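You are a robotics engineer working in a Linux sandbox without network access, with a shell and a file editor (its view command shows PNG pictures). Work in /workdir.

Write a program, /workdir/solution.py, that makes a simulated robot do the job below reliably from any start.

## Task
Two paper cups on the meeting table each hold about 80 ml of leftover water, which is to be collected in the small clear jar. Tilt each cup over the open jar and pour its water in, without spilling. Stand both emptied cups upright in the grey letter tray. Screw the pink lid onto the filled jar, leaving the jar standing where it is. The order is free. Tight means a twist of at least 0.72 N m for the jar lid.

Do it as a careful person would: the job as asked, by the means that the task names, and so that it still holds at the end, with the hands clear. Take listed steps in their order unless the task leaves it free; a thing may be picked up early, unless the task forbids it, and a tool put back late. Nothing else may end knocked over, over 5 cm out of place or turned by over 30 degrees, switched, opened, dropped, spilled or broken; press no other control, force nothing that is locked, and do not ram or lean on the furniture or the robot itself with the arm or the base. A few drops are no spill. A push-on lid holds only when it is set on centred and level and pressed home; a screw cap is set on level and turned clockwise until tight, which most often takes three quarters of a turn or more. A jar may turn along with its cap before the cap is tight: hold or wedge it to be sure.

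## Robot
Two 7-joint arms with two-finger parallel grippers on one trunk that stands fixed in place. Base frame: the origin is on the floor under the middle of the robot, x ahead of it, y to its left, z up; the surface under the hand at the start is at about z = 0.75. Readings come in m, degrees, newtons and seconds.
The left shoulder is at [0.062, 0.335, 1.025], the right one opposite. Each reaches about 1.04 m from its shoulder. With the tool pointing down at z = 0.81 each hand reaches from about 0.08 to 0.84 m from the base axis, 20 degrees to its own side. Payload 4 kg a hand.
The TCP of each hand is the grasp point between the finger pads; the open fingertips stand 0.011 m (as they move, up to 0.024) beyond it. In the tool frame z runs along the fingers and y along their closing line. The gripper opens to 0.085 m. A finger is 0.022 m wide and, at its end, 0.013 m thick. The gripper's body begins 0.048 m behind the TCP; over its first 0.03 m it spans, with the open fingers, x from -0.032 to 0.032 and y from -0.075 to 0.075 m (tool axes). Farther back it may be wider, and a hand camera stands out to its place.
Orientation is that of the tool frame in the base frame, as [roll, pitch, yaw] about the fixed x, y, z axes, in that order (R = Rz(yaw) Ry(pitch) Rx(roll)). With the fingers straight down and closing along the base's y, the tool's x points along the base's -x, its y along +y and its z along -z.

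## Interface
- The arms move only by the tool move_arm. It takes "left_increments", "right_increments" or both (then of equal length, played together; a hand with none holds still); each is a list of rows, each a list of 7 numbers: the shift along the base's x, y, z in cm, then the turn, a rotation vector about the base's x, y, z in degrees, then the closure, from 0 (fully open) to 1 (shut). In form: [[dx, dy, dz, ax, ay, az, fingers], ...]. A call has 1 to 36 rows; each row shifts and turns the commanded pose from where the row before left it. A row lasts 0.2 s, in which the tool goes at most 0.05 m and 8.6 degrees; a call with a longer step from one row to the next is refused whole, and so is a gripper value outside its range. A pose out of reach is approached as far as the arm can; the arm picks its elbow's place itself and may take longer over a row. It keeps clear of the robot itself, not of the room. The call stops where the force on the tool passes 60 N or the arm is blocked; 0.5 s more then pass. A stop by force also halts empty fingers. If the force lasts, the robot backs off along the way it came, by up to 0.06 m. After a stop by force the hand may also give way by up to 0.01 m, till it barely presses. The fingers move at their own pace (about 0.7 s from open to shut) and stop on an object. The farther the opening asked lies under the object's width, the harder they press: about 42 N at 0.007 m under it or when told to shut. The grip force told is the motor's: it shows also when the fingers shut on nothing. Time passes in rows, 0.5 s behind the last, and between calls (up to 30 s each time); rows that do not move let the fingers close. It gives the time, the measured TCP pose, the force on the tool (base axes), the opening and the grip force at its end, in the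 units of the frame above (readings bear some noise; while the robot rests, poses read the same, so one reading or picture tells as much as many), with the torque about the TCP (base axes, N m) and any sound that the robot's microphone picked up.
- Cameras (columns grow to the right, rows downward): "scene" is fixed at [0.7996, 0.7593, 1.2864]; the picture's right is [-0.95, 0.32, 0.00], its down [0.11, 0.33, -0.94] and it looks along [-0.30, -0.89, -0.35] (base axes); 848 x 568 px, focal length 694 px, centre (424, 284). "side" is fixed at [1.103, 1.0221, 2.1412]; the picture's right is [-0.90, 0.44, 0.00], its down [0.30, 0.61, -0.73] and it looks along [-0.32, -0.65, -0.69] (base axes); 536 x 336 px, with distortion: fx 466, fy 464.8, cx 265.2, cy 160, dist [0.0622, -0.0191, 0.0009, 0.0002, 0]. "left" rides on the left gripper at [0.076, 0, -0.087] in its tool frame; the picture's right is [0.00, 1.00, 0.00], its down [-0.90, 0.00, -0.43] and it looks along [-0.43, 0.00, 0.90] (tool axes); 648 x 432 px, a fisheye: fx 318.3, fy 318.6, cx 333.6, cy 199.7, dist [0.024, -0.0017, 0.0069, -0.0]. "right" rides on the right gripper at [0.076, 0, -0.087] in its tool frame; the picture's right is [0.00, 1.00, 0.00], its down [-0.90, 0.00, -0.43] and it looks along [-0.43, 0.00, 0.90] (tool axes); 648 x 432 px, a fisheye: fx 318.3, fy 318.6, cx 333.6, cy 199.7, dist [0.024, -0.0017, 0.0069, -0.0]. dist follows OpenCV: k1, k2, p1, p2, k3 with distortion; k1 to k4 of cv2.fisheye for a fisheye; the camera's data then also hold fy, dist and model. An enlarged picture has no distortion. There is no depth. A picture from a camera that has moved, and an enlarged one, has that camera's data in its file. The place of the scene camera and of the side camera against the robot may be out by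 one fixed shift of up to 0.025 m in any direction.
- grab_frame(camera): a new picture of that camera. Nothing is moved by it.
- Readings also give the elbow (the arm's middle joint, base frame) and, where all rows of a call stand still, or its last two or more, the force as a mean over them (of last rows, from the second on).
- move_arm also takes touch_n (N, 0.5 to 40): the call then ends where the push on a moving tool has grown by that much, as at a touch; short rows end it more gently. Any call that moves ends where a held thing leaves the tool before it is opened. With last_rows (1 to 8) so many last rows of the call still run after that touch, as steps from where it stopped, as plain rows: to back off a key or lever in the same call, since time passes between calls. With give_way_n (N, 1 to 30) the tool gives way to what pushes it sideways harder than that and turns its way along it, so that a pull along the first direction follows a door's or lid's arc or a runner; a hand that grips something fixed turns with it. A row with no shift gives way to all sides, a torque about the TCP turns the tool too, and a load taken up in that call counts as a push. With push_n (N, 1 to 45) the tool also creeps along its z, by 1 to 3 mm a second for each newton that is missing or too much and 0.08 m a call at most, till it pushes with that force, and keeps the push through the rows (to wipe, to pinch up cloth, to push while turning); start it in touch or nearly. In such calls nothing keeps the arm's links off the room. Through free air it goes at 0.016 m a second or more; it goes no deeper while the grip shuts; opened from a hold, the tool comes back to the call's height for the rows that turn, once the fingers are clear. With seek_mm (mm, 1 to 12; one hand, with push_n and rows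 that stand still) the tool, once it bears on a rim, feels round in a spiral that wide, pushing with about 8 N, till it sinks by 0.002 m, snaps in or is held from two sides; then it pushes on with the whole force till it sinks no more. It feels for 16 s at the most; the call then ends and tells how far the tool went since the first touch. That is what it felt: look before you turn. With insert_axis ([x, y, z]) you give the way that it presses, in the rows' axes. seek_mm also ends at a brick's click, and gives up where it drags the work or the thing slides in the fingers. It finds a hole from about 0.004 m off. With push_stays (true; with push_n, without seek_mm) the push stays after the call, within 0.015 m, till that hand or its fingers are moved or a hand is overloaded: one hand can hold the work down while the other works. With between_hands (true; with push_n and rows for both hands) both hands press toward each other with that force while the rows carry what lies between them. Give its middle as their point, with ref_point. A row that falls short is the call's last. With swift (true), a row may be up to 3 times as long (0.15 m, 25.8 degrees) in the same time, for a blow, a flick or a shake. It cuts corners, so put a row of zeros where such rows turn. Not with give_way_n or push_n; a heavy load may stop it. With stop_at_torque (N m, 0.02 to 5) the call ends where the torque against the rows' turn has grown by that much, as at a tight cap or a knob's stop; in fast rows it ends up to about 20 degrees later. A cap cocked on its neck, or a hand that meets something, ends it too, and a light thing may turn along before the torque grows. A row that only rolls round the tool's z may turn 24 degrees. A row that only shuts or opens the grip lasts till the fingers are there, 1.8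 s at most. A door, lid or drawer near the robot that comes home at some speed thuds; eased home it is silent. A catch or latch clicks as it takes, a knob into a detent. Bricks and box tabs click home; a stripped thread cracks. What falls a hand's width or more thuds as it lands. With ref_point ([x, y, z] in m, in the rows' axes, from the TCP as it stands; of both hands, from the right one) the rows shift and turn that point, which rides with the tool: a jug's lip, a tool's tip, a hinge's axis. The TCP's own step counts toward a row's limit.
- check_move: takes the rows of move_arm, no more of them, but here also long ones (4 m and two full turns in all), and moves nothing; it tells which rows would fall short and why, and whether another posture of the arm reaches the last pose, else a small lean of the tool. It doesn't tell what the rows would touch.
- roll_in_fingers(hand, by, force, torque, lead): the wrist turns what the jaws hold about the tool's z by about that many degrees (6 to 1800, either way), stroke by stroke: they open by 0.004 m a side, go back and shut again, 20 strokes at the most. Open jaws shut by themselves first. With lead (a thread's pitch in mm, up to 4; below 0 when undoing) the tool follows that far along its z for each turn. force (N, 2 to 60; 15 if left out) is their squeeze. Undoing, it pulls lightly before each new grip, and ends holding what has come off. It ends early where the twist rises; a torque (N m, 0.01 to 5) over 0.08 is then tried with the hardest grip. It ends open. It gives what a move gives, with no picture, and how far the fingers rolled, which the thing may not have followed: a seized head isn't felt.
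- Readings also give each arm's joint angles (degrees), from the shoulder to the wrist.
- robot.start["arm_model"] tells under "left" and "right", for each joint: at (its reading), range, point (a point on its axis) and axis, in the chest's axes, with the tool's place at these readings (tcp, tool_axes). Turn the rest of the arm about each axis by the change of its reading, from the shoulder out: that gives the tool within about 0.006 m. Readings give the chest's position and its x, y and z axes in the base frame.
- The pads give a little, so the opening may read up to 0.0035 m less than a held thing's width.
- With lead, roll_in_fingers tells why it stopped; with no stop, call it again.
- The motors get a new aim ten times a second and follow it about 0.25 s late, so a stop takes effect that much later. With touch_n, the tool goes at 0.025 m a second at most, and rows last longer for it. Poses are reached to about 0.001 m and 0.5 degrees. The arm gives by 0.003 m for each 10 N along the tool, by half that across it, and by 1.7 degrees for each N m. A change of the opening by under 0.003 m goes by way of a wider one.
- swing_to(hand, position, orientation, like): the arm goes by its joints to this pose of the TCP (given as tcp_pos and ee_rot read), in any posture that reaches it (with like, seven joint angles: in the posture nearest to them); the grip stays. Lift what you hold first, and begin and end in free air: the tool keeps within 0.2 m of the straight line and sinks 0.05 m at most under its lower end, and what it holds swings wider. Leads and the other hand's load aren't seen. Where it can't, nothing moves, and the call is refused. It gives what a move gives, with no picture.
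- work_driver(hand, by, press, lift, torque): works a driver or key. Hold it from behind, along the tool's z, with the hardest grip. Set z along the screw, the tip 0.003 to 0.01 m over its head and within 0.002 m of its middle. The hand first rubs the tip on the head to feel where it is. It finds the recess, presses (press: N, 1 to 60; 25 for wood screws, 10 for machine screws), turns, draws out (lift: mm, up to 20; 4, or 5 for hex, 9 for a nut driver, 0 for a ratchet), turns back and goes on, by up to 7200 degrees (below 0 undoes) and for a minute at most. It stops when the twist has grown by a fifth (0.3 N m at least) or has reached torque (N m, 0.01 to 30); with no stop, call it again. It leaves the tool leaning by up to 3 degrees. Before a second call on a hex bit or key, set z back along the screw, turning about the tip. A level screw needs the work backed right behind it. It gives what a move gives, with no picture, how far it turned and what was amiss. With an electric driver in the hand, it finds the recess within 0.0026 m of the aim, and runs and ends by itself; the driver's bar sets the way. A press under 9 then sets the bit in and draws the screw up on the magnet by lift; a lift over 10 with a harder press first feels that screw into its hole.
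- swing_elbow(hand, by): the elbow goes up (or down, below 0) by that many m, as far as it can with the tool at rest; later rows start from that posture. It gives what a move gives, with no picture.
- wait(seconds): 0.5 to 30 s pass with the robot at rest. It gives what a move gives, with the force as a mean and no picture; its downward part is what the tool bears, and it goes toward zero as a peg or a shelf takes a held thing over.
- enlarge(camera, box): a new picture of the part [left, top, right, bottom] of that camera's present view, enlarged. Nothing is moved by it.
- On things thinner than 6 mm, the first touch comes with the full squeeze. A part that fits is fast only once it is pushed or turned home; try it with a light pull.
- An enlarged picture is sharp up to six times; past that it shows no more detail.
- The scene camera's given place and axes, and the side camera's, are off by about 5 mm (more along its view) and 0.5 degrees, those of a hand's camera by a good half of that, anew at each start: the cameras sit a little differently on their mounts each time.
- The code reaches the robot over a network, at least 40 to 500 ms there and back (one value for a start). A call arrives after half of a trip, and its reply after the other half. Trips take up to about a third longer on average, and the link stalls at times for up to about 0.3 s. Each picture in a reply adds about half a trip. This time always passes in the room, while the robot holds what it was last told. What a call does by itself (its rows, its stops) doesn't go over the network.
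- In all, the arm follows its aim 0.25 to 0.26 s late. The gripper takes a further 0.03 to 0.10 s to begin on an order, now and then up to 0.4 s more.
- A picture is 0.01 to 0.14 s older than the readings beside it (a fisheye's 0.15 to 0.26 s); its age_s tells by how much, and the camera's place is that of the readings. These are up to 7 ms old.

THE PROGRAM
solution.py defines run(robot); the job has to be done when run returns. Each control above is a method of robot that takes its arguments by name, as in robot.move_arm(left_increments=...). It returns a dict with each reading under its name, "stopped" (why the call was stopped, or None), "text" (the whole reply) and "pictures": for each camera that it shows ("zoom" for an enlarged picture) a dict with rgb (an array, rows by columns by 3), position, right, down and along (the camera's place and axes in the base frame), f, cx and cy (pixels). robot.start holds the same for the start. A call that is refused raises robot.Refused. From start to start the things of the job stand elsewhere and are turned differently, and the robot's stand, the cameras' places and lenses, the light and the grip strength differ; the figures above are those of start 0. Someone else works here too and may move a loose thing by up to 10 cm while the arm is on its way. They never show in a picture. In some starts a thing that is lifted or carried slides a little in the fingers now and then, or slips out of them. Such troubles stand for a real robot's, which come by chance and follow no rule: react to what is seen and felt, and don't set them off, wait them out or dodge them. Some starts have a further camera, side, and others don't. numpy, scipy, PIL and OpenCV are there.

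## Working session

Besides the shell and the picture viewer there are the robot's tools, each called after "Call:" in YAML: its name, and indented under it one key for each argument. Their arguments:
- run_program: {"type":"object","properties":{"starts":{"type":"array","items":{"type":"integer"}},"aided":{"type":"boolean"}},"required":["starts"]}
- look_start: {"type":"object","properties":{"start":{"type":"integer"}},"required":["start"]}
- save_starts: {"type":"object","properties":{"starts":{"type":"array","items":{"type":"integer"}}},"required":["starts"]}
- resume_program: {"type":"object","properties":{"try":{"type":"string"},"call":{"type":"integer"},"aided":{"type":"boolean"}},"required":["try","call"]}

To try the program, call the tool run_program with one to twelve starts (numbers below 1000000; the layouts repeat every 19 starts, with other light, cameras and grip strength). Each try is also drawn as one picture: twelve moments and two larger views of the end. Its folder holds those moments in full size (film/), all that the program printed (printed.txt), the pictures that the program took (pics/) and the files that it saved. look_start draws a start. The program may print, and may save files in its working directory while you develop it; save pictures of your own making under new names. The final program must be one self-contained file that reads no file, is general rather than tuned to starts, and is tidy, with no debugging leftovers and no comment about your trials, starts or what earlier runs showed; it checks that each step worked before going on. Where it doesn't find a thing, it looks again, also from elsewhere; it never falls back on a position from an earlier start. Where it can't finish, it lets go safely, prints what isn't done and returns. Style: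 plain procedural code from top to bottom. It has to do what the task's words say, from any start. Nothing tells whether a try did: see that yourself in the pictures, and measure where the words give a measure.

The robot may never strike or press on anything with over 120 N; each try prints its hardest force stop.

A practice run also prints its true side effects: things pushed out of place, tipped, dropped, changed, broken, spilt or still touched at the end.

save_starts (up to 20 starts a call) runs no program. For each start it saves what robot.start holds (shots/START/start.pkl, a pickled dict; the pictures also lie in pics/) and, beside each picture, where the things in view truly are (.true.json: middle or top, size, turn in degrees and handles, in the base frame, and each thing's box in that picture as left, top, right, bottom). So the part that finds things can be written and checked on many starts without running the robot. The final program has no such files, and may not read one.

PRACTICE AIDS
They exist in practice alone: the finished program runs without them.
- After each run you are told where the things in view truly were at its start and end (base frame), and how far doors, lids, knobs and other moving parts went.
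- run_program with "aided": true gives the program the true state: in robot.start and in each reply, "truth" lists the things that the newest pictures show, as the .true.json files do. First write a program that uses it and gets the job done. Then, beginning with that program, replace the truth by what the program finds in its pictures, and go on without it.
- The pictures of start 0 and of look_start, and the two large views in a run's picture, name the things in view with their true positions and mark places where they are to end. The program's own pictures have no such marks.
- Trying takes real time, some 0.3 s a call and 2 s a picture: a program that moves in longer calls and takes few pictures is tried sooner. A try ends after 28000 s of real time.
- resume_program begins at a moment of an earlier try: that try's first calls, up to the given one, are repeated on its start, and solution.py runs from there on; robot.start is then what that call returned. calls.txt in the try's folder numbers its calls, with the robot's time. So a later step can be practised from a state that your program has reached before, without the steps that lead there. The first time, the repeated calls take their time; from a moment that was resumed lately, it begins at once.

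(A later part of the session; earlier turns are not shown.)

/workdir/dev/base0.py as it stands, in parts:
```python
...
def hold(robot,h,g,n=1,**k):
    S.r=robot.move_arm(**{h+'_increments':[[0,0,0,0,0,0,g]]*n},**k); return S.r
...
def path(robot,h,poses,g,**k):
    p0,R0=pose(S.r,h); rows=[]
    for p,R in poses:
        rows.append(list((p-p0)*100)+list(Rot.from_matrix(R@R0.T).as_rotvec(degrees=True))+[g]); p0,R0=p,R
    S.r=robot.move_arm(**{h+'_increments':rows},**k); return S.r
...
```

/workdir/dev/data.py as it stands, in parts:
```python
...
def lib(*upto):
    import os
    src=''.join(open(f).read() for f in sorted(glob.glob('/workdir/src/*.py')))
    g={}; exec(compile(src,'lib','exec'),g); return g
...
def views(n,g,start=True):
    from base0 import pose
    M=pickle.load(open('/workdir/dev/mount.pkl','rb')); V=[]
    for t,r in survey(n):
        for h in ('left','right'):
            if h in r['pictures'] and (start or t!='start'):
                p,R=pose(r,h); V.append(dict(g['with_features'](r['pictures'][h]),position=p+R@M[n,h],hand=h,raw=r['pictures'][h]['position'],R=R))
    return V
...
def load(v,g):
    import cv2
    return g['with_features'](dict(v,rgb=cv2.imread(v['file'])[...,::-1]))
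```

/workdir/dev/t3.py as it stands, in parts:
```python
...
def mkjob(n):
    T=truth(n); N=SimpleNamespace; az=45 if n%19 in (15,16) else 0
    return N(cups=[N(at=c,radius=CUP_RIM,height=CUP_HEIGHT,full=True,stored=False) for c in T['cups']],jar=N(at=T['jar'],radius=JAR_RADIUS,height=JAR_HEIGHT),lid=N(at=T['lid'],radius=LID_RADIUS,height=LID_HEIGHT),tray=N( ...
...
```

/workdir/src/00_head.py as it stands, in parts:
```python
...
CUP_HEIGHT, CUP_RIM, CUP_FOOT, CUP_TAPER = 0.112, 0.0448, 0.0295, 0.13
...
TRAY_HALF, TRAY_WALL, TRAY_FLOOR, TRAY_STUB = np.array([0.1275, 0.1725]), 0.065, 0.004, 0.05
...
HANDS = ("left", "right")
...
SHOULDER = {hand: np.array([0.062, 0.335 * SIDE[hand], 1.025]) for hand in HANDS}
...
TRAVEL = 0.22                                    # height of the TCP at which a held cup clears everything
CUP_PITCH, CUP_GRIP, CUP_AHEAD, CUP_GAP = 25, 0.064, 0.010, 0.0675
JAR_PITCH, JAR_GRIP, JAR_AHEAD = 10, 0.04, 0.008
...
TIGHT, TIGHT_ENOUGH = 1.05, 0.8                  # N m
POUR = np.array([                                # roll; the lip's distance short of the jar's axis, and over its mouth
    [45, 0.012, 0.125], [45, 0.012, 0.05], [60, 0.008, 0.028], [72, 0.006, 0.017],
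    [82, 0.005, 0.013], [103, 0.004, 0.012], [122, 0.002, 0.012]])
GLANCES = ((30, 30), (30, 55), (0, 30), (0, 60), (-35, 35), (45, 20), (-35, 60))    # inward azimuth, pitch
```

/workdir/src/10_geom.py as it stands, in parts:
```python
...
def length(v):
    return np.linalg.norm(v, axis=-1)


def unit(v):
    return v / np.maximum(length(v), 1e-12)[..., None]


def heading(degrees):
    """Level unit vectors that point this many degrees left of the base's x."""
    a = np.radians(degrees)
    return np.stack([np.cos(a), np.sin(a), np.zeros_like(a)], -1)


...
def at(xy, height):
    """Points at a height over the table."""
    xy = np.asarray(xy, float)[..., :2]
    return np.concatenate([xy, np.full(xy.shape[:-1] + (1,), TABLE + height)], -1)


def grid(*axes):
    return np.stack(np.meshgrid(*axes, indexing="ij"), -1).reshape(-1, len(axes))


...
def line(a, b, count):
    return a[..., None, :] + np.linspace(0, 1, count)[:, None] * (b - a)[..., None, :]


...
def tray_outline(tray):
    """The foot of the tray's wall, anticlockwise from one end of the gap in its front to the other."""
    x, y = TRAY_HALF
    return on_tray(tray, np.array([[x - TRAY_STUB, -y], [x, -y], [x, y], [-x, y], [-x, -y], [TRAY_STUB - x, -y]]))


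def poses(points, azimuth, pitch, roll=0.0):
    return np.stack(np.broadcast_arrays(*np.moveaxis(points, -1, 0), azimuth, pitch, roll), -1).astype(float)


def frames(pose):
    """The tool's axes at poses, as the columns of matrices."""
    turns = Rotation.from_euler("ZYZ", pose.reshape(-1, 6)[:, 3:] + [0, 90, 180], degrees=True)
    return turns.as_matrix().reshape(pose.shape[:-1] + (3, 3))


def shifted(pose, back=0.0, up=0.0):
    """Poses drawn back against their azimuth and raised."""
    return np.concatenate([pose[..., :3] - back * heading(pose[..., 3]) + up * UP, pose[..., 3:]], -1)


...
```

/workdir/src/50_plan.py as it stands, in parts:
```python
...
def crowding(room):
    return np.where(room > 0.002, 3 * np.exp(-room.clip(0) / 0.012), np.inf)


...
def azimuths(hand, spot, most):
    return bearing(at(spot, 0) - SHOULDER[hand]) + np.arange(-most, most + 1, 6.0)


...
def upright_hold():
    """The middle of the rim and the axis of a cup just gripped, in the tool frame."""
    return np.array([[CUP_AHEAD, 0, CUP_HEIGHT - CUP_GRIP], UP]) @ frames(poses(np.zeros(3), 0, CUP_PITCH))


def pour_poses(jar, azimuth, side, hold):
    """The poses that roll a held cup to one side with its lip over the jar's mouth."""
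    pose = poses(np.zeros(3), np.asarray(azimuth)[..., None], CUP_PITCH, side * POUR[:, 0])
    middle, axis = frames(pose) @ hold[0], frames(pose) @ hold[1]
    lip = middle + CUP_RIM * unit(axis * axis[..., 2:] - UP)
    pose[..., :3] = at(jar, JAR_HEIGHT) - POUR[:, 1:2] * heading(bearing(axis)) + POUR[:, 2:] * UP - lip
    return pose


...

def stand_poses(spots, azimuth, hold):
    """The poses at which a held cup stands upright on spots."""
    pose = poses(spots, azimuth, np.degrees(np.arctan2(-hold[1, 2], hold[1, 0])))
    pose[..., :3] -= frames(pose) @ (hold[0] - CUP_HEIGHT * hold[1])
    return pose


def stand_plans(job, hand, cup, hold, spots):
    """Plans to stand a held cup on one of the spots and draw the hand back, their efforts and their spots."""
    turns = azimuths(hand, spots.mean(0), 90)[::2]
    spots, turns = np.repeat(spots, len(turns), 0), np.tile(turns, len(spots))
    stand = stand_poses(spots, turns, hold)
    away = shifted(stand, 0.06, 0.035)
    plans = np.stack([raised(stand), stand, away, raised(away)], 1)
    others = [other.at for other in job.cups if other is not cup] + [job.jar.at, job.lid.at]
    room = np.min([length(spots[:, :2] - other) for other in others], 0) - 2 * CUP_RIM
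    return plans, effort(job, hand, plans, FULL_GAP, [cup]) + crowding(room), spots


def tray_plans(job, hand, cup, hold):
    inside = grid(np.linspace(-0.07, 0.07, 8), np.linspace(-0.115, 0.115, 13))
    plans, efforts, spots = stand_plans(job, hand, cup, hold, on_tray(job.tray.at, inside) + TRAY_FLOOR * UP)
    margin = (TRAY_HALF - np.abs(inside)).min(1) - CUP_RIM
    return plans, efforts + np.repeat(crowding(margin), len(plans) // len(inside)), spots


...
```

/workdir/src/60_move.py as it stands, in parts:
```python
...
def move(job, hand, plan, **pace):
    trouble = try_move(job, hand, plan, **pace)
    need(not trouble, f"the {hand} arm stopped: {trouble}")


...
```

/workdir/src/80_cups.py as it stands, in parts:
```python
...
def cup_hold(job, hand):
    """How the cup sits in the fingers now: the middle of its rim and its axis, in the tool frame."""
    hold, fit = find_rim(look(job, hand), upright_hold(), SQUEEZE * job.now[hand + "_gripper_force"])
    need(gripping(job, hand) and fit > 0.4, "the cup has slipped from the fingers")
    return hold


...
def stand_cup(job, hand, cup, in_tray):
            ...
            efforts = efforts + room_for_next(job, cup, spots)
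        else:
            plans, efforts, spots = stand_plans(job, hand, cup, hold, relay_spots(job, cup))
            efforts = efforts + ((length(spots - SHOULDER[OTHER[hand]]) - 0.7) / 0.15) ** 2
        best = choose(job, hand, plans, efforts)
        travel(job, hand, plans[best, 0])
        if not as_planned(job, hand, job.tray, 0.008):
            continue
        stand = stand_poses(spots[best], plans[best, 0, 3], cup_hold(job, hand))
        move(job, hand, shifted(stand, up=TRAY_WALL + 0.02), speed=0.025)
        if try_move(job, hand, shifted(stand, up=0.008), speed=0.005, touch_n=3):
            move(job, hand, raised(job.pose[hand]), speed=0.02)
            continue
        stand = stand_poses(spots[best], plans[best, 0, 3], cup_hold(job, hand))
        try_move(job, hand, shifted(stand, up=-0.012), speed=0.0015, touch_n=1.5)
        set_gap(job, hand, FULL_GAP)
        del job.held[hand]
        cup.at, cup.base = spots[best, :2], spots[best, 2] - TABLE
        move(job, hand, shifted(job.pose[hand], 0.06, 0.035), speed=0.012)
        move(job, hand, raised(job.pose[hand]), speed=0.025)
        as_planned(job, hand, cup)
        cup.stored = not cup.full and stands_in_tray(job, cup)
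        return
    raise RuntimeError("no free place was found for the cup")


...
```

View /workdir/runs/012_start24/film.png

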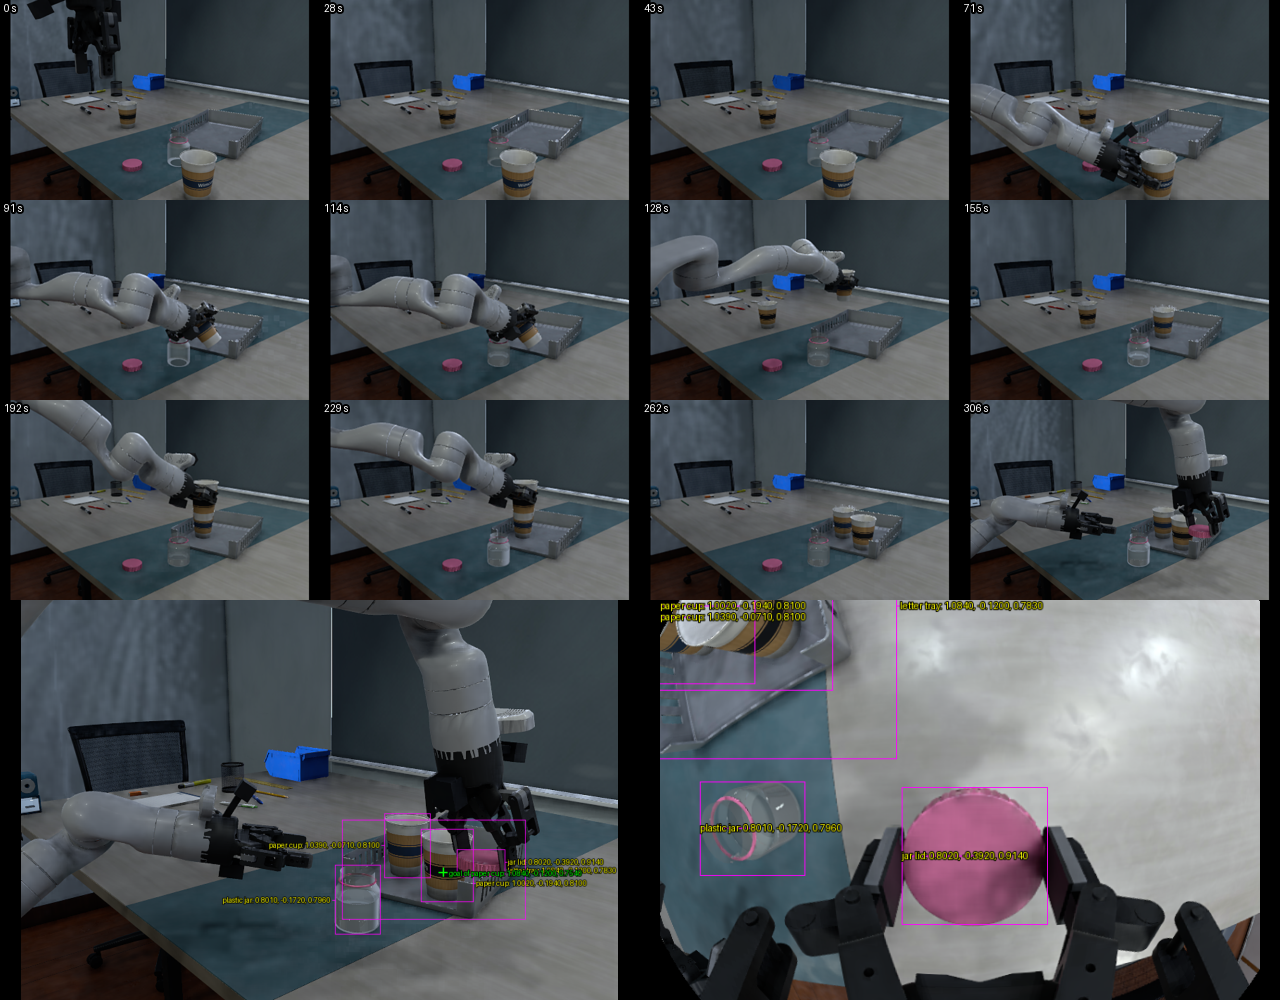

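View /workdir/runs/012_start24/film/11_306s.png

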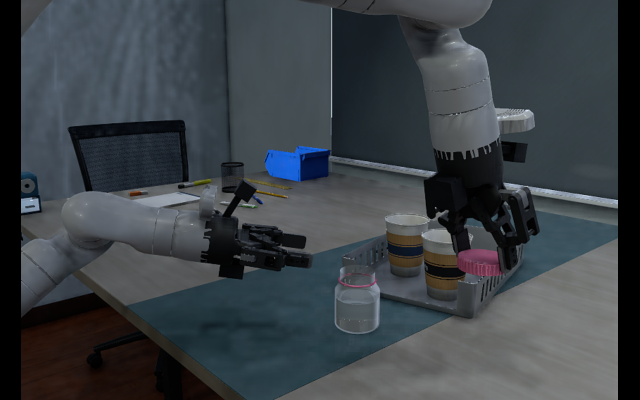

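```bash
cd /workdir; cat runs/012_start24/printed.txt | head -60; cat dev/base0.py | head -60; cat build.sh
```

```text
search jar [ 0.799 -0.168] 0.74
search lid [ 0.667 -0.097] 0.84
search cup [ 0.693 -0.342] 0.69
search cup [0.891 0.241] 0.64
search tray [  1.088  -0.112 285.517] 0.66
54.9 survey done
found [('jar', array([ 0.799, -0.168])), ('lid', array([ 0.667, -0.097])), ('cup', array([ 0.693, -0.342])), ('cup', array([0.891, 0.241])), ('tray', array([  1.088,  -0.112, 285.517]))] [0.33275    0.54575493]
54.9 plan right [  0.69  -0.34   0.81 -42.64  25.     0.  ] effort 0.5 best 0.5
62.7 as_planned cup True [ 0.6962 -0.345 ]
76.7 hold right [ 5.  -0.1 -1.3] lean 21.6 fit 0.6 grip 0.0665 8.0
      true (array([13.1,  0.6, -7.9]), 0) pitch/roll [25.  0.]
79.7 hold right [ 4.8 -0.2 -2.7] lean 21.3 fit 0.63 grip 0.0665 7.9
      true (array([12.9, -0.3, -7.8]), 0) pitch/roll [25.  0.]
79.7 plan right [   0.82   -0.2     0.92   12.44   25.   -122.  ] effort 0.0 best 0.0
87.1 as_planned jar True [ 0.8005 -0.1728]
93.7 hold right [ 4.7  0.3 -0.4] lean 21.9 fit 0.72 grip 0.0665 8.0
      true (array([13.3,  0.1, -7.5]), 41) pitch/roll [ 25. -45.]
weight 0.62
119.5 hold right [ 5.1  0.3 -1.4] lean 23.2 fit 0.68 grip 0.0665 7.3
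      true (array([13.2,  0.3, -7.6]), 0) pitch/roll [25.  0.]
119.5 plan right [ 0.97 -0.1   0.97 18.26 23.18  0.  ] effort 4.8 best 4.8
127.8 as_planned tray True [  1.0878  -0.112  285.5168]
127.8 hold right [ 4.5 -0.2  0.3] lean 21.5 fit 0.76 grip 0.0665 8.0
      true (array([12.8,  0.2, -7.9]), 2) pitch/roll [23.  0.]
137.1 hold right [ 4.5 -0.1  0.5] lean 21.2 fit 0.71 grip 0.0665 7.8
      true (array([13.4,  0.5, -7.6]), 3) pitch/roll [21.  0.]
140.3 STOP right stopped in row 9 (right hand): the force on the tool changed by as much as was asked; the  [ 1.026 -0.076  0.819 18.179 21.393  0.   ] [-0.3, -1.0, 0.7]
146.3 as_planned cup True [ 1.0394 -0.0711]
160.9 plan right [ 0.88  0.24  0.81 34.78 25.    0.  ] effort 2.1 best 2.1
170.2 as_planned cup True [0.8867 0.2403]
182.9 hold right [ 5.   0.1 -5.4] lean 20.7 fit 0.61 grip 0.0695 6.4
      true (array([ 14. ,  -0.2, -11.4]), 0) pitch/roll [25.  0.]
186.2 hold right [-5.6 -0.4 -9.3] lean 38.9 fit 0.54 grip 0.0695 5.8
      true (array([ 13.8,  -0.6, -11.5]), 0) pitch/roll [25.  0.]
186.2 plan right [   0.82   -0.2     0.91    6.38   25.   -122.  ] effort 0.0 best 0.0
195.2 as_planned jar True [ 0.8003 -0.1733]
202.0 hold right [ 5.   0.2 -4.3] lean 23.2 fit 0.71 grip 0.0695 6.2
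      true (array([ 14.2,  -0.7, -11.1]), 41) pitch/roll [ 25. -45.]
weight 0.64
228.6 hold right [ 5.7  0.3 -5.6] lean 24.6 fit 0.68 grip 0.0695 5.4
      true (array([ 14.3,  -0.3, -11.3]), 0) pitch/roll [25.  0.]
228.6 plan right [ 0.93 -0.22  0.97 17.88 24.62  0.  ] effort 1.7 best 1.7
234.1 as_planned tray True [  1.0812  -0.1205 286.2679]
234.1 hold right [ 5.7  0.2 -5.7] lean 25.1 fit 0.73 grip 0.0695 5.3
      true (array([ 14.1,  -1.2, -11.6]), 1) pitch/roll [25.  0.]
243.5 hold right [ 4.9 -0.1 -3.8] lean 22.9 fit 0.77 grip 0.0695 5.9
      true (array([ 13.4,  -0.2, -10.7]), 0) pitch/roll [25.  0.]
247.2 STOP right stopped in row 11 (right hand): the force on the tool changed by as much as was asked; the [ 0.989 -0.198  0.822 17.966 24.028  0.   ] [-0.5, 0.6, 0.5]
253.1 as_planned cup True [ 1.0022 -0.1937]
267.3 plan right [ 0.67 -0.1   0.77 21.52 72.    0.  ] effort 0.1 best 0.1
273.5 as_planned lid True [ 0.67   -0.0995]
284.9 lid hold [  0.   -0.4 -23.9] (array([ -0.8,   0.2, -16.1]), 0)
290.9 plan left [  0.79  -0.17   0.79 -34.43  10.     0.  ] effort 0.2 best 0.2
298.1 as_planned jar True [ 0.8021 -0.1735]
306.1 STOP left out of reach [  0.727  -0.124   0.881 -33.44   10.      0.   ] [0.1, -1.0, 0.3]
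Traceback (most recent call last):
import numpy as np, cv2, pickle, time
from scipy.spatial.transform import Rotation as Rot
def pose(r,h):
    return np.array(r[h+'_tcp_pos']), Rot.from_euler('xyz',r[h+'_ee_rot'],degrees=True).as_matrix()
def tool_R(az,pitch,roll=0):
    a,p=np.radians([az,pitch])
    z=np.array([np.cos(a)*np.cos(p),np.sin(a)*np.cos(p),-np.sin(p)])
    x=np.array([np.cos(a)*np.sin(p),np.sin(a)*np.sin(p),np.cos(p)])
    return np.c_[x,np.cross(z,x),z]@Rot.from_euler('z',roll,degrees=True).as_matrix()
class S: pass
def rows_to(p0,R0,p1,R1,g,v=0.04,w=8):
    d=np.array(p1)-p0; rv=Rot.from_matrix(R1@R0.T).as_rotvec(degrees=True)
    n=int(max(1,np.ceil(np.linalg.norm(d)/v),np.ceil(np.linalg.norm(rv)/w)))
    return [list(d/n*100)+list(rv/n)+[g]]*n
def move(robot,h,p,R=None,g=0,v=0.04,w=8,**k):
    p0,R0=pose(S.r,h)
    rows=rows_to(p0,R0,p,R0 if R is None else R,g,v,w)
    for i in range(0,len(rows),36):
        S.r=robot.move_arm(**{h+'_increments':rows[i:i+36]},**k)
        if S.r['stopped']: print('STOP',S.r['stopped']); break
    return S.r
def proj(c,P):
    P=np.atleast_2d(P)-c['position']; x,y,z=P@c['right'],P@c['down'],P@c['along']
    if c.get('model')=='fisheye':
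        r=np.hypot(x,y)+1e-12; t=np.arctan2(r,z); k=c['dist']; td=t*(1+k[0]*t**2+k[1]*t**4+k[2]*t**6+k[3]*t**8)
        return np.c_[c['f']*td*x/r+c['cx'],c['fy']*td*y/r+c['cy']]
    return np.c_[c['f']*x/z+c['cx'],c.get('fy',c['f'])*y/z+c['cy']]
LOG=[]
def keep(tag,r):
    LOG.append((tag,r)); pickle.dump(LOG,open('log.pkl','wb'))
def zoom(robot,cam,c,P,half,tag):
    u=proj(c,P)[0]; d=np.linalg.norm(np.array(P)-c['position']); s=half/d*c['f']
    H,W=c['rgb'].shape[:2]
    box=[max(0,int(u[0]-s)),max(0,int(u[1]-s)),min(W,int(u[0]+s)),min(H,int(u[1]+s))]
    r=robot.enlarge(camera=cam,box=box); keep(tag,r); return r
SH={'left':np.array([0.062,0.335,1.025]),'right':np.array([0.062,-0.335,1.025])}
def ik(hand,p,R,psi=0):
    a,b=0.4208,0.3143
    W=p-0.3095*R[:,2]; v=W-SH[hand]; d=np.linalg.norm(v); u=v/d; d=min(d,a+b-1e-4)
    up=np.array([0,0,1.])-u*u[2]; up/=np.linalg.norm(up); side=np.cross(up,u)
    al=(a*a-b*b+d*d)/(2*d); h=np.sqrt(a*a-al*al)
    e1=(al*u+h*(np.cos(np.radians(psi))*up+np.sin(np.radians(psi))*side))/a; e2=(d*u-a*e1)/b
    y=np.cross(e1,e2); y/=np.linalg.norm(y)
    q123=Rot.from_matrix(np.c_[np.cross(y,e1),y,e1]).as_euler('ZYZ',degrees=True)
    if abs(q123[2])>90: q123=np.array([q123[0]-180*np.sign(q123[0]),-q123[1],q123[2]-180*np.sign(q123[2])])
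    q4=np.degrees(np.arccos(e1@e2))
    w=Rot.from_matrix(np.c_[np.cross(y,e2),y,e2].T@R@np.diag([-1,-1,1.])).as_euler('ZYZ',degrees=True)
    if abs(w[0])>90: w=np.array([w[0]-180*np.sign(w[0]),-w[1],w[2]-180*np.sign(w[2])])
    q=np.r_[q123,q4,w]
    return q*(np.array([-1,1,1,1,1,1,1]) if hand=='left' else np.array([1,1,-1,1,-1,1,-1]))
def swing(robot,h,p,R,psi=0):
    q=ik(h,np.array(p),R,psi)
    S.r=robot.swing_to(hand=h,position=[float(x) for x in p],orientation=[float(x) for x in Rot.from_matrix(R).as_euler('xyz',degrees=True)],like=[float(x) for x in q])
    print('swing want',q.round(0),'got',S.r[h+'_joint angles'],S.r['stopped'])
def st(h,tag=''):
    r=S.r; print(tag,'t',r['t'],r[h+'_tcp_pos'],r[h+'_ee_rot'],'F',r[h+'_ft_force'],'M',r[h+'_moment'],'gap',r[h+'_finger_gap'],r[h+'_gripper_force'],'q',r[h+'_joint angles'],r['stopped'] or '')
    extra=[l for l in r['text'].split('\n') if not l.startswith(('t:','left_','right_','chest','left joints','right joints'))]
    if extra: print('    ',extra)
def hold(robot,h,g,n=1,**k):
    S.r=robot.move_arm(**{h+'_increments':[[0,0,0,0,0,0,g]]*n},**k); return S.r
#!/bin/sh
cd /workdir; cat src/*.py > solution.py; [ "$1" = final ] || cat dev/trace.py >> solution.py; python -c "import ast;ast.parse(open('solution.py').read())"; wc -l solution.py
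```

```bash
cd /workdir; grep -v "^search\|^  File\|^    [a-z~^]" runs/012_start28/printed.txt | cut -c1-170 | tail -32; echo ------; grep -v "^search" runs/011_start28/printed.txt | cut -c1-170 | grep -i "hold\|touch\|seek\|settled"; tail -12 runs/012_start28/calls.txt; ls runs/012_start28/pics | wc -l
```

```text
71.4 hold right [ 1.8 -0.3 -5. ] lean 24.1 fit 0.6 grip 0.0697 5.3
      true (array([ 10.1,  -0.4, -10.4]), 0) pitch/roll [25.  0.]
74.1 hold right [ 1.7 -0.2 -5.1] lean 24.5 fit 0.71 grip 0.0697 5.3
      true (array([ 9.8,  0.2, -9.6]), 0) pitch/roll [25.  0.]
74.1 plan right [  0.67   0.09   0.92  26.69  25.   122.  ] effort 0.0 best 0.0
80.7 as_planned jar True [0.67   0.0534]
86.6 hold right [ 1.2  0.  -4.2] lean 20.9 fit 0.73 grip 0.0695 5.3
      true (array([ 10.1,  -0.3, -10.2]), 40) pitch/roll [25. 45.]
weight 0.7
110.8 hold right [ 1.4 -0.3 -3.8] lean 22.6 fit 0.62 grip 0.0701 5.6
      true (array([  9.8,  -0.1, -10.1]), 0) pitch/roll [25.  0.]
110.8 plan right [ 0.97 -0.1   0.97  9.01 22.64  0.  ] effort 1.8 best 1.8
118.9 as_planned tray True [  0.9961  -0.0845 281.6018]
118.9 hold right [ 3.6  0.4 -2.1] lean 25.0 fit 0.77 grip 0.0694 4.9
      true (array([10.8, -0.7, -8. ]), 2) pitch/roll [23.  0.]
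126.8 hold right [ 3.2 -0.1 -1.4] lean 24.3 fit 0.81 grip 0.0694 4.5
      true (array([11.3, -0.4, -8.2]), 1) pitch/roll [25.  0.]
130.2 STOP right stopped in row 12 (right hand): the force on the tool changed by as much as was asked; the [ 1.023 -0.088  0.818  9.018 24.656  0.   ] [0.4, 0.8, 1.0]
135.7 as_planned cup True [ 1.0351 -0.0869]
149.2 plan right [ 0.65 -0.32  0.81 44.07 25.    0.  ] effort 0.6 best 0.6
155.4 as_planned cup True [ 0.6577 -0.3133]
165.1 hold right [ 2.3  0.3 -2. ] lean 24.4 fit 0.75 grip 0.0692 5.3
      true (array([10.7, -0.4, -8.6]), 0) pitch/roll [25.  0.]
167.7 hold right [ 2.3  0.2 -1.7] lean 24.2 fit 0.8 grip 0.0692 5.5
      true (array([10.5, -0.4, -8.3]), 0) pitch/roll [25.  0.]
167.7 plan right [  0.67   0.09   0.92  26.62  25.   122.  ] effort 0.0 best 0.0
175.9 as_planned jar True [0.6703 0.0538]
182.0 hold right [ 7.5 -1.1 -2.4] lean 20.8 fit 0.64 grip 0.0692 5.1
      true (array([13.5, -0.3, -9. ]), 42) pitch/roll [25. 45.]
198.0 STOP right stopped in row 12 (right hand): the held thing left the tool; the commanded pose is now th [ 0.651  0.109  0.9   27.367 25.    92.5  ] [-0.4, 0.2, -1.8]
Traceback (most recent call last):
RuntimeError: the right arm stopped: stopped in row 12 (right hand): the held thing left the tool; the commanded pose is now the measured one
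------
71.2 hold right [  3.6  -0.4 -12.9] lean 35.0 fit 0.64 grip 0.07 5.2
74.0 hold right [  3.4  -0.5 -13.1] lean 35.7 fit 0.74 grip 0.07 5.1
86.8 hold right [  3.4  -0.4 -12.5] lean 31.4 fit 0.74 grip 0.0703 4.7
111.1 hold right [  0.7  -1.3 -14.8] lean 40.3 fit 0.59 grip 0.0703 5.1
120.0 hold right [  3.3  -0.4 -11.2] lean 34.7 fit 0.83 grip 0.0703 4.3
128.2 hold right [  3.   -0.4 -10.7] lean 33.7 fit 0.8 grip 0.0703 5.1
136.5 hold right [  3.   -0.5 -10.7] lean 33.9 fit 0.76 grip 0.0703 5.3
170.6 hold right [ 3.7  0.1 -9.2] lean 34.2 fit 0.77 grip 0.0704 3.6
173.3 hold right [ 3.8  0.1 -9.3] lean 34.9 fit 0.81 grip 0.0704 4.6
185.8 hold right [ 7.  -0.6 -9.2] lean 27.5 fit 0.68 grip 0.0704 4.8
198.5 hold right [  7.5  -0.2 -10.3] lean 28.9 fit 0.73 grip 0.0704 4.0
222.8 hold right [ 5.  -2.9 -6.8] lean 33.2 fit 0.61 grip 0.0701 4.1
229.1 hold right [ 6.6 -0.1 -0.1] lean 28.3 fit 0.8 grip 0.0693 2.4
234.9 hold right [ 6.5  0.  -0. ] lean 28.2 fit 0.8 grip 0.0693 3.0
243.1 hold right [ 6.5 -0.1 -0.1] lean 28.3 fit 0.76 grip 0.0693 2.7
lid hold [-0.  -0.2 21.1] 0.78
lid hold [-2.6  0.  18.5] 0.79
side view: lid-jar [-0.3  0.7] z 0.0011 0.45 0.61 holder az 62.63973483988542
touch [0.6718 0.0531 0.841 ] [-1.5, -0.6, 0.1] stopped in row 9 (left hand): the force on the tool changed by as much as was asked; the commanded pose now lies on the row
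seek [0.6714 0.0554 0.832 ] [-5.2, -1.2, 10.7] t: 330.9
76 173.1 s move_arm
77 175.9 s move_arm
78 176.1 s grab_frame
79 176.3 s grab_frame
80 179.3 s move_arm
81 182.0 s wait
82 182.2 s grab_frame
83 182.5 s grab_frame
84 184.8 s move_arm
85 191.8 s move_arm
86 195.0 s wait
87 198.0 s move_arm
74
```

```bash
cd /workdir; cat dev/t3.py dev/data.py; python - <<'E'
import pickle,numpy as np
s=pickle.load(open('shots/0/start.pkl','rb'))
for h in ('left','right'):
    m=s['arm_model'][h]
    print({k:(v if k!='joints' else [(j['at'],j['range']) for j in v]) for k,v in m.items()} if isinstance(m,dict) else m)
E
python - <<'E'
import pickle
L=pickle.load(open('/workdir/runs/012_start24/views.pkl','rb'))
print(L[-1]['truth'])
E
```

```text
import sys,time; sys.path[:0]=['dev','.']
from data import *; G=lib(); globals().update(G)
np.set_printoptions(suppress=True,linewidth=200,precision=2)
def mkjob(n):
    T=truth(n); N=SimpleNamespace; az=45 if n%19 in (15,16) else 0
    return N(cups=[N(at=c,radius=CUP_RIM,height=CUP_HEIGHT,full=True,stored=False) for c in T['cups']],jar=N(at=T['jar'],radius=JAR_RADIUS,height=JAR_HEIGHT),lid=N(at=T['lid'],radius=LID_RADIUS,height=LID_HEIGHT),tray=N(at=T['tray']),edge=(az,heading(az)[:2]@T['lid']-.12),held={})
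if __name__=='__main__':
  for n in range(19):
    job=mkjob(n); t=time.time(); s=f'{n}'
    for cup in sorted(job.cups,key=lambda c:length(c.at-job.jar.at)):
        h=best_hand(job,cup)
        P,E=grip_plans(job,h,cup,CUP_GRIP,CUP_PITCH,CUP_AHEAD); s+=f' | {h[0]} grip {E.min():.1f} az {P[E.argmin(),0,3]:.0f}'
        job.held[h]=cup
        P,E=pour_plans(job,h,cup,upright_hold()); s+=f' pour {E.min():.1f} {P[E.argmin(),-1,3]:.0f} {P[E.argmin(),-1,5]:.0f}'
        P,E,S=tray_plans(job,h,cup,upright_hold())
        if not np.isfinite(E.min()):
            s+=' RELAY'; h=OTHER[h]; P,E,S=tray_plans(job,h,cup,upright_hold())
        E2=E+room_for_next(job,cup,S); i=E2.argmin(); d=S[i]-at(job.tray.at,0)
        s+=f' tray {E[i]:.1f} {E2[i]:.1f} az {P[i,0,3]:.0f} at {d@heading(job.tray.at[2]):.2f},{d@heading(job.tray.at[2]+90):.2f}'
        cup.at=S[i,:2]; cup.full=False; cup.stored=True; job.held={}
    h=min(HANDS,key=lambda h:length(at(job.jar.at,0)-SHOULDER[h])); job.held[h]=job.lid
    P,E=grip_plans(job,OTHER[h],job.jar,JAR_GRIP,JAR_PITCH,JAR_AHEAD); s+=f' | lid {h[0]} hold {E.min():.1f} {P[E.argmin(),0,3]:.0f}'
    s+=' strokes '+str([6*len(stroke(job,h,p,P[E.argmin(),-1])) for p in (90,80,72,65)])
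    print(s,round(time.time()-t,1))
import pickle, glob, json, numpy as np
def lib(*upto):
    import os
    src=''.join(open(f).read() for f in sorted(glob.glob('/workdir/src/*.py')))
    g={}; exec(compile(src,'lib','exec'),g); return g
def truth(n):
    T={}
    for f in glob.glob(f'/workdir/shots/{n%19}/pics/*.true.json'):
        for o in json.load(open(f))['things']:
            if 'top' in o: T['tray']=np.array([*o['top'][:2],o['yaw']])
            elif 'cup' in o['name']: T.setdefault('cups',set()).add(tuple(o['centre'][:2]))
            elif o['name']=='jar lid': T['lid']=np.array(o['centre'][:2])
            elif o['name']=='plastic jar': T['jar']=np.array(o['centre'][:2])
    T['cups']=np.array(sorted(T['cups']))
    if 'lid' not in T: T['lid']=np.array({5:(.67,-.1),6:(.62,-.1),14:(.62,-.05)}[n%19])
    return T
def survey(n):
    return pickle.load(open(glob.glob(f'/workdir/runs/0[01][09]_start{n}/log.pkl')[0],'rb'))
def views(n,g,start=True):
    from base0 import pose
    M=pickle.load(open('/workdir/dev/mount.pkl','rb')); V=[]
    for t,r in survey(n):
        for h in ('left','right'):
            if h in r['pictures'] and (start or t!='start'):
                p,R=pose(r,h); V.append(dict(g['with_features'](r['pictures'][h]),position=p+R@M[n,h],hand=h,raw=r['pictures'][h]['position'],R=R))
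    return V
def run_views(d,g):
    import cv2
    L=pickle.load(open(d+'/views.pkl','rb')); F=[f for f in sorted(glob.glob(d+'/pics/*.png')) if not f.split('/')[-1].startswith('000') and ('left' in f or 'right' in f)]
    assert len(F)==len(L),(len(F),len(L))
    return [dict(v,file=f) for v,f in zip(L,F)]
def load(v,g):
    import cv2
    return g['with_features'](dict(v,rgb=cv2.imread(v['file'])[...,::-1]))
{'at': [17.01, 21.51, -22.45, 70.16, 8.05, 89.82, 141.95], 'range': [[-175.0, 175.0], [-126.0, 126.0], [-175.0, 175.0], [2.0, 145.0], [-175.0, 175.0], [-117.0, 117.0], [-175.0, 175.0]], 'point': [[0.06, 0.33, -0.1284], [0.0616, 0.3351, 0.0], [0.1372, 0.3187, 0.1957], [0.2071, 0.2911, 0.3923], [0.3673, 0.1576, 0.3926], [0.4506, 0.0922, 0.3923], [0.4505, 0.092, 0.2248]], 'axis': [[0.0, 0.0, -1.0], [0.2926, 0.9562, 0.0], [0.3507, -0.1073, 0.9303], [0.6101, 0.7798, -0.1401], [0.7873, -0.6166, -0.0031], [0.6166, 0.7873, 0.0], [0.0, 0.0, -1.0]], 'slides': [False, False, False, False, False, False, False], 'tcp': [0.4505, 0.092, 0.0828], 'tool_axes': [[-1.0, 0.0002, 0.0], [0.0002, 1.0, 0.0], [0.0, 0.0, -1.0]]}
{'at': [-49.11, 32.58, -87.21, 86.56, 32.54, 91.36, 143.28], 'range': [[-175.0, 175.0], [-126.0, 126.0], [-175.0, 175.0], [2.0, 145.0], [-175.0, 175.0], [-117.0, 117.0], [-175.0, 175.0]], 'point': [[0.06, -0.33, -0.1284], [0.0559, -0.3335, 0.0], [0.1253, -0.4233, 0.1773], [0.1962, -0.5047, 0.358], [0.36, -0.376, 0.3665], [0.4448, -0.3125, 0.3691], [0.4447, -0.3123, 0.2016]], 'axis': [[0.0, 0.0, 1.0], [0.756, 0.6546, 0.0], [-0.3525, 0.4071, -0.8427], [-0.5141, 0.6681, 0.5378], [-0.8017, -0.5973, -0.0243], [-0.5975, 0.8019, 0.0], [-0.0004, -0.0003, 1.0]], 'slides': [False, False, False, False, False, False, False], 'tcp': [0.4448, -0.3123, 0.0596], 'tool_axes': [[-1.0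, 0.0006, -0.0004], [0.0006, 1.0, 0.0003], [0.0004, 0.0003, -1.0]]}
[{'name': 'paper cup', 'centre': [1.002, -0.194, 0.81], 'size': [0.09, 0.088, 0.112], 'yaw': -145.0, 'tilt': 0, 'foot_top_z': [0.754, 0.866]}, {'name': 'plastic jar', 'centre': [0.801, -0.172, 0.796], 'size': [0.072, 0.072, 0.093], 'yaw': 102.0, 'tilt': 0, 'foot_top_z': [0.75, 0.843]}, {'name': 'letter tray', 'top': [1.084, -0.12, 0.754], 'size': [0.24, 0.33], 'yaw': -74.0}, {'name': 'paper cup', 'centre': [1.039, -0.071, 0.81], 'size': [0.09, 0.088, 0.112], 'yaw': 55.0, 'tilt': 0, 'foot_top_z': [0.754, 0.866]}, {'name': 'jar lid', 'centre': [0.802, -0.392, 0.914], 'size': [0.061, 0.061, 0.015], 'yaw': -116.0, 'tilt': 0, 'foot_top_z': [0.906, 0.921]}, {'name': 'letter tray', 'centre': [1.084, -0.12, 0.783], 'size': [0.255, 0.345, 0.065], 'yaw': -74.0, 'tilt': 0, 'foot_top_z': [0.75, 0.815]}]
```

```bash
cd /workdir; cp -r src src_v1; python - <<'E'
import re
def sub(f,a,b):
    s=open(f).read(); assert s.count(a)==1,(f,a,s.count(a)); open(f,'w').write(s.replace(a,b))
sub('src/00_head.py','CUP_PITCH, CUP_GRIP, CUP_AHEAD, CUP_GAP = 25, 0.064, 0.010, 0.0675','CUP_PITCH, CUP_GRIP, CUP_AHEAD, CUP_GAP = 14, 0.064, 0.002, 0.0675\nCUP_LEANS = (0, 5, 10)                           # degrees by which a cup may be set down on the edge of its foot')
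sub('src/00_head.py','''# roll; the lip's distance short of the jar's axis, and over its mouth
    [45, 0.012, 0.125], [45, 0.012, 0.05], [60, 0.008, 0.028], [72, 0.006, 0.017],
    [82, 0.005, 0.013], [103, 0.004, 0.012], [122, 0.002, 0.012]])''','''# tilt; the lip's distance short of the jar's axis, and over its mouth
    [40, 0.012, 0.125], [40, 0.012, 0.05], [54, 0.008, 0.028], [64, 0.006, 0.017],
    [73, 0.005, 0.013], [90, 0.004, 0.012], [108, 0.002, 0.012]])''')
sub('src/50_plan.py','''def pour_poses(jar, azimuth, side, hold):
    """The poses that roll a held cup to one side with its lip over the jar's mouth."""
    pose = poses(np.zeros(3), np.asarray(azimuth)[..., None], CUP_PITCH, side * POUR[:, 0])
''','''def upright_pitch(hold):
    """The hand's pitch at which a held cup is upright."""
    return np.degrees(np.arctan2(-hold[1, 2], hold[1, 0]))


def pour_poses(jar, azimuth, side, hold):
    """The poses that roll a held cup to one side with its lip over the jar's mouth."""
    rise = hold[1, 2] ** 2
    roll = np.degrees(np.arccos((np.cos(np.radians(POUR[:, 0])) - rise) / (1 - rise)))
    pose = poses(np.zeros(3), np.asarray(azimuth)[..., None], upright_pitch(hold), side * roll)
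''')
sub('src/50_plan.py','''def stand_poses(spots, azimuth, hold):
    """The poses at which a held cup stands upright on spots."""
    pose = poses(spots, azimuth, np.degrees(np.arctan2(-hold[1, 2], hold[1, 0])))
    pose[..., :3] -= frames(pose) @ (hold[0] - CUP_HEIGHT * hold[1])
    return pose
''','''def stand_poses(spots, azimuth, lean, hold):
    """The poses at which a held cup, leaning away from the hand, stands on spots with the far edge of its foot."""
    pose = poses(spots + CUP_FOOT * heading(azimuth), azimuth, upright_pitch(hold) + lean)
    pose[..., :3] -= frames(pose) @ (hold[0] - CUP_HEIGHT * hold[1] + CUP_FOOT * unit(np.cross(hold[1], [0, 1, 0])))
    return pose
''')
sub('src/50_plan.py','''    turns = azimuths(hand, spots.mean(0), 90)[::2]
    spots, turns = np.repeat(spots, len(turns), 0), np.tile(turns, len(spots))
    stand = stand_poses(spots, turns, hold)
    away = shifted(stand, 0.06, 0.035)
''','''    number, turns, leans = grid(np.arange(len(spots)), azimuths(hand, spots.mean(0), 84)[::2], [0] if cup.full else CUP_LEANS).T
    spots = spots[number.astype(int)]
    stand = stand_poses(spots, turns, leans, hold)
    away = shifted(stand, 0.075, 0.035)
''')
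sub('src/50_plan.py','FULL_GAP, [cup]) + crowding(room), spots','FULL_GAP, [cup]) + crowding(room) + 0.04 * leans, spots')
sub('src/80_cups.py','''        stand = stand_poses(spots[best], plans[best, 0, 3], cup_hold(job, hand))
        move(job, hand, shifted(stand, up=TRAY_WALL + 0.02), speed=0.025)''','''        azimuth, lean = plans[best, 1, 3], plans[best, 1, 4] - upright_pitch(hold)
        stand = stand_poses(spots[best], azimuth, lean, cup_hold(job, hand))
        move(job, hand, shifted(stand, up=TRAY_WALL + 0.02), speed=0.025)''')
sub('src/80_cups.py','''        stand = stand_poses(spots[best], plans[best, 0, 3], cup_hold(job, hand))
        try_move''','''        stand = stand_poses(spots[best], azimuth, lean, cup_hold(job, hand))
        try_move''')
sub('src/80_cups.py','shifted(job.pose[hand], 0.06, 0.035), speed=0.012','shifted(job.pose[hand], 0.075, 0.035), speed=0.006')
E
python - <<'E'
import sys; sys.path[:0]=['/workdir/dev']
from data import *; G=lib(); globals().update(G)
h=upright_hold(); print(h, upright_pitch(h))
p=stand_poses(np.array([.5,0,.754]),0.,0,h); print(p, stand_poses(np.array([.5,0,.754]),0.,10,h))
P=pour_poses(np.array([.5,0]),0.,1,h); print(P.round(3), np.degrees(np.arccos((frames(P)@h[1])[:,2])))
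E
timeout 560 python dev/t3.py
```

```text
[[ 4.70580387e-02  5.76294764e-18 -9.67165954e-03]
 [ 9.70295726e-01  1.18826956e-16 -2.41921896e-01]] 14.0
[ 4.98000000e-01 -8.73993182e-19  8.18000000e-01  0.00000000e+00
  1.40000000e+01  0.00000000e+00] [ 5.09592039e-01 -8.73993182e-19  8.22497614e-01  0.00000000e+00
  2.40000000e+01  0.00000000e+00]
[[5.05000e-01 7.70000e-02 9.60000e-01 0.00000e+00 1.40000e+01 4.12790e+01]
 [5.05000e-01 7.70000e-02 8.85000e-01 0.00000e+00 1.40000e+01 4.12790e+01]
 [5.07000e-01 7.30000e-02 8.79000e-01 0.00000e+00 1.40000e+01 5.57950e+01]
 [5.09000e-01 6.80000e-02 8.80000e-01 0.00000e+00 1.40000e+01 6.62050e+01]
 [5.10000e-01 6.30000e-02 8.85000e-01 0.00000e+00 1.40000e+01 7.56180e+01]
 [5.11000e-01 5.10000e-02 9.00000e-01 0.00000e+00 1.40000e+01 9.35640e+01]
 [5.10000e-01 3.20000e-02 9.13000e-01 0.00000e+00 1.40000e+01 1.12979e+02]] [ 40.  40.  54.  64.  73.  90. 108.]
0 | r grip 3.0 az 132 pour 0.6 -3 113 tray 1.3 3.7 az 44 at -0.03,-0.10 | r grip 2.2 az 82 pour 0.6 -3 113 tray 2.3 2.3 az 20 at -0.05,0.04 | lid l hold 1.2 87 strokes [306, 306, 306, 204] 6.2
1 | l grip 0.8 az -44 pour 0.2 -3 -113 tray 3.6 7.5 az -18 at 0.01,-0.06 | l grip 0.5 az -53 pour 0.2 -3 -113 tray 3.3 3.3 az -42 at -0.05,0.04 | lid l hold 0.5 58 strokes [306, 222, 198, 102] 5.3
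2 | r grip 1.3 az 45 pour 1.2 75 -113 tray 1.4 2.6 az 28 at 0.01,0.06 | r grip 0.6 az 0 pour 1.2 75 -113 tray 1.1 1.1 az 40 at 0.01,-0.08 | lid r hold 0.6 -90 strokes [306, 306, 306, 126] 5.2
3 | l grip 0.5 az -68 pour 0.2 -80 113 tray 1.3 2.9 az -23 at 0.03,0.02 | r grip 0.3 az 35 pour 1.3 79 -113 tray 1.3 1.3 az 18 at -0.03,-0.08 | lid r hold 0.7 -98 strokes [306, 306, 138, 114] 5.2
4 | r grip 0.7 az 6 pour 0.5 -11 113 tray 3.0 7.2 az 24 at 0.05,0.00 | r grip 2.3 az -94 pour 0.5 -11 113 tray 4.2 4.2 az 36 at 0.03,-0.12 | lid r hold 0.7 -75 strokes [306, 306, 306, 174] 5.8
5 | r grip 0.8 az -43 pour 0.1 12 -113 tray 2.5 32.5 az 36 at -0.01,-0.08 | l grip 0.2 az -7 pour 0.0 -40 -113 RELAY tray inf inf az -72 at -0.07,-0.12 | lid r hold 0.2 -34 strokes [0, 0, 102, 78] 6.4
6 | r grip 0.5 az 9 pour 0.4 68 -113 tray 1.1 2.3 az 21 at -0.01,0.04 | r grip 1.0 az -55 pour 0.4 68 -113 tray 1.2 1.2 az 9 at 0.01,-0.08 | lid l hold 0.9 80 strokes [306, 306, 306, 192] 5.7
7 | l grip 0.4 az -26 pour 0.2 -65 113 tray 0.5 1.4 az -54 at -0.01,0.08 | l grip 1.4 az -64 pour 0.2 -65 113 tray 0.8 0.8 az -42 at -0.01,-0.06 | lid r hold 0.7 -83 strokes [306, 306, 306, 180] 6.2
8 | l grip 0.1 az -55 pour 0.1 -68 113 tray 1.9 4.7 az -38 at -0.01,-0.10 | r grip 0.5 az 11 pour 1.0 71 -113 tray 2.2 2.2 az 1 at -0.05,0.10 | lid r hold 0.6 -86 strokes [306, 306, 306, 174] 4.9
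9 | r grip 0.1 az 52 pour 0.1 21 113 tray 0.8 2.1 az 15 at -0.01,0.04 | r grip 0.9 az 44 pour 0.1 21 113 tray 1.2 1.2 az 27 at -0.01,-0.08 | lid l hold 0.6 63 strokes [306, 246, 210, 114] 4.4
10 | r grip 0.2 az 35 pour 0.4 -13 113 tray 0.3 1.6 az -7 at -0.03,0.08 | l grip 0.3 az -58 pour 0.2 -26 -113 tray 1.3 1.3 az -13 at -0.01,-0.06 | lid r hold 0.7 -8 strokes [306, 306, 306, 126] 4.5
11 | r grip 0.5 az 32 pour 0.4 51 -113 RELAY tray inf inf az -95 at -0.07,-0.11 | l grip 0.8 az -56 pour 0.1 -41 113 tray 3.0 3.0 az -11 at -0.01,0.02 | lid r hold 0.4 -65 strokes [306, 306, 306, 138] 4.7
12 | r grip 0.2 az 43 pour 0.2 11 113 tray 1.9 3.2 az 4 at 0.01,0.06 | r grip 0.5 az 31 pour 0.2 11 113 tray 1.3 1.3 az 16 at -0.03,-0.08 | lid l hold 0.7 65 strokes [306, 186, 174, 108] 4.1
13 | r grip 0.2 az 60 pour 0.0 31 113 tray 1.3 3.3 az -1 at -0.03,-0.10 | r grip 0.5 az 25 pour 0.0 31 113 tray 1.7 1.7 az 35 at 0.05,0.00 | lid l hold 0.4 7 strokes [0, 78, 126, 108] 4.1
14 | l grip 0.2 az -53 pour 0.1 -36 -113 tray 3.2 33.2 az -31 at -0.05,-0.04 | l grip 0.8 az 50 pour 0.1 -36 -113 RELAY tray inf inf az -62 at -0.07,-0.12 | lid r hold 0.4 -12 strokes [0, 0, 90, 90] 4.8
15 | l grip 0.4 az 23 pour 0.8 -51 113 tray 1.1 3.4 az 69 at -0.05,-0.10 | l grip 2.6 az 123 pour 0.8 -51 113 tray 2.2 2.2 az 57 at -0.05,0.02 | lid l hold 0.6 91 strokes [306, 306, 306, 168] 5.1
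16 | l grip 0.4 az 30 pour 1.1 -55 113 tray 1.6 4.6 az -36 at -0.03,-0.10 | l grip 3.3 az 87 pour 1.1 -55 113 tray 2.7 2.7 az 0 at 0.05,0.00 | lid l hold 0.8 98 strokes [306, 306, 306, 180] 4.6
17 | l grip 0.9 az -37 pour 0.1 -59 113 tray 2.4 5.9 az -49 at 0.03,-0.02 | l grip 2.4 az -95 pour 0.1 -59 113 tray 2.9 2.9 az -13 at -0.03,-0.11 | lid r hold 0.5 -77 strokes [306, 306, 306, 162] 4.7
18 | r grip 2.6 az 95 pour 0.5 -3 113 tray 1.1 3.0 az 25 at 0.03,-0.10 | l grip 0.2 az -55 pour 0.6 6 -113 tray 1.6 1.6 az -22 at -0.05,0.00 | lid l hold 1.2 87 strokes [306, 306, 306, 204] 4.6
```

```bash
cd /workdir; cat > dev/t6.py <<'E'
import sys; sys.path[:0]=['dev','.']
from t3 import *
import cv2
img=np.full((500,1500,3),255,np.uint8)
for k,n in enumerate((5,11,14)):
    job=mkjob(n); cup=job.cups[0]; cup.full=False
    print(n,'tray',job.tray.at,'jar',job.jar.at,[length(job.tray.at[:2]-SHOULDER[h][:2]).round(3) for h in HANDS])
    px=lambda p:(int(k*500+250-(p[1]-job.tray.at[1])*1000),int(200-(p[0]-job.tray.at[0])*1000))
    O=tray_outline(job.tray.at)
    for a,b in zip(O,O[1:]): cv2.line(img,px(a),px(b),(0,0,0),2)
    cv2.circle(img,px(job.jar.at),36,(200,0,200),1)
    for h,c in zip(HANDS,((255,0,0),(0,0,255))):
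        job.held={h:cup}; job.cups=[cup]
        P,E,S=tray_plans(job,h,cup,upright_hold())
        u,w=np.unique(S,axis=0,return_inverse=True); w=w.ravel()
        for i,s in enumerate(u):
            e=E[w==i].min()
            if np.isfinite(e): cv2.putText(img,f'{e:.0f}',(px(s)[0]-(9 if h=='left' else 0),px(s)[1]),0,.35,c,1)
            else: cv2.circle(img,px(s),1,(0,0,0),-1)
        d=unit(SHOULDER[h][:2]-job.tray.at[:2]); cv2.line(img,px(job.tray.at[:2]+d*.22),px(job.tray.at[:2]+d*.3),c,2)
cv2.imwrite('v/a.png',img)
E
python dev/t6.py
```

```text
5 tray [  1.08  -0.12 -74.  ] jar [ 0.8  -0.17] [np.float64(1.119), np.float64(1.044)]
11 tray [ 1.03  0.15 69.  ] jar [ 0.65 -0.18] [np.float64(0.99), np.float64(1.085)]
14 tray [   0.97    0.03 -179.  ] jar [ 0.78 -0.08] [np.float64(0.96), np.float64(0.98)]
```

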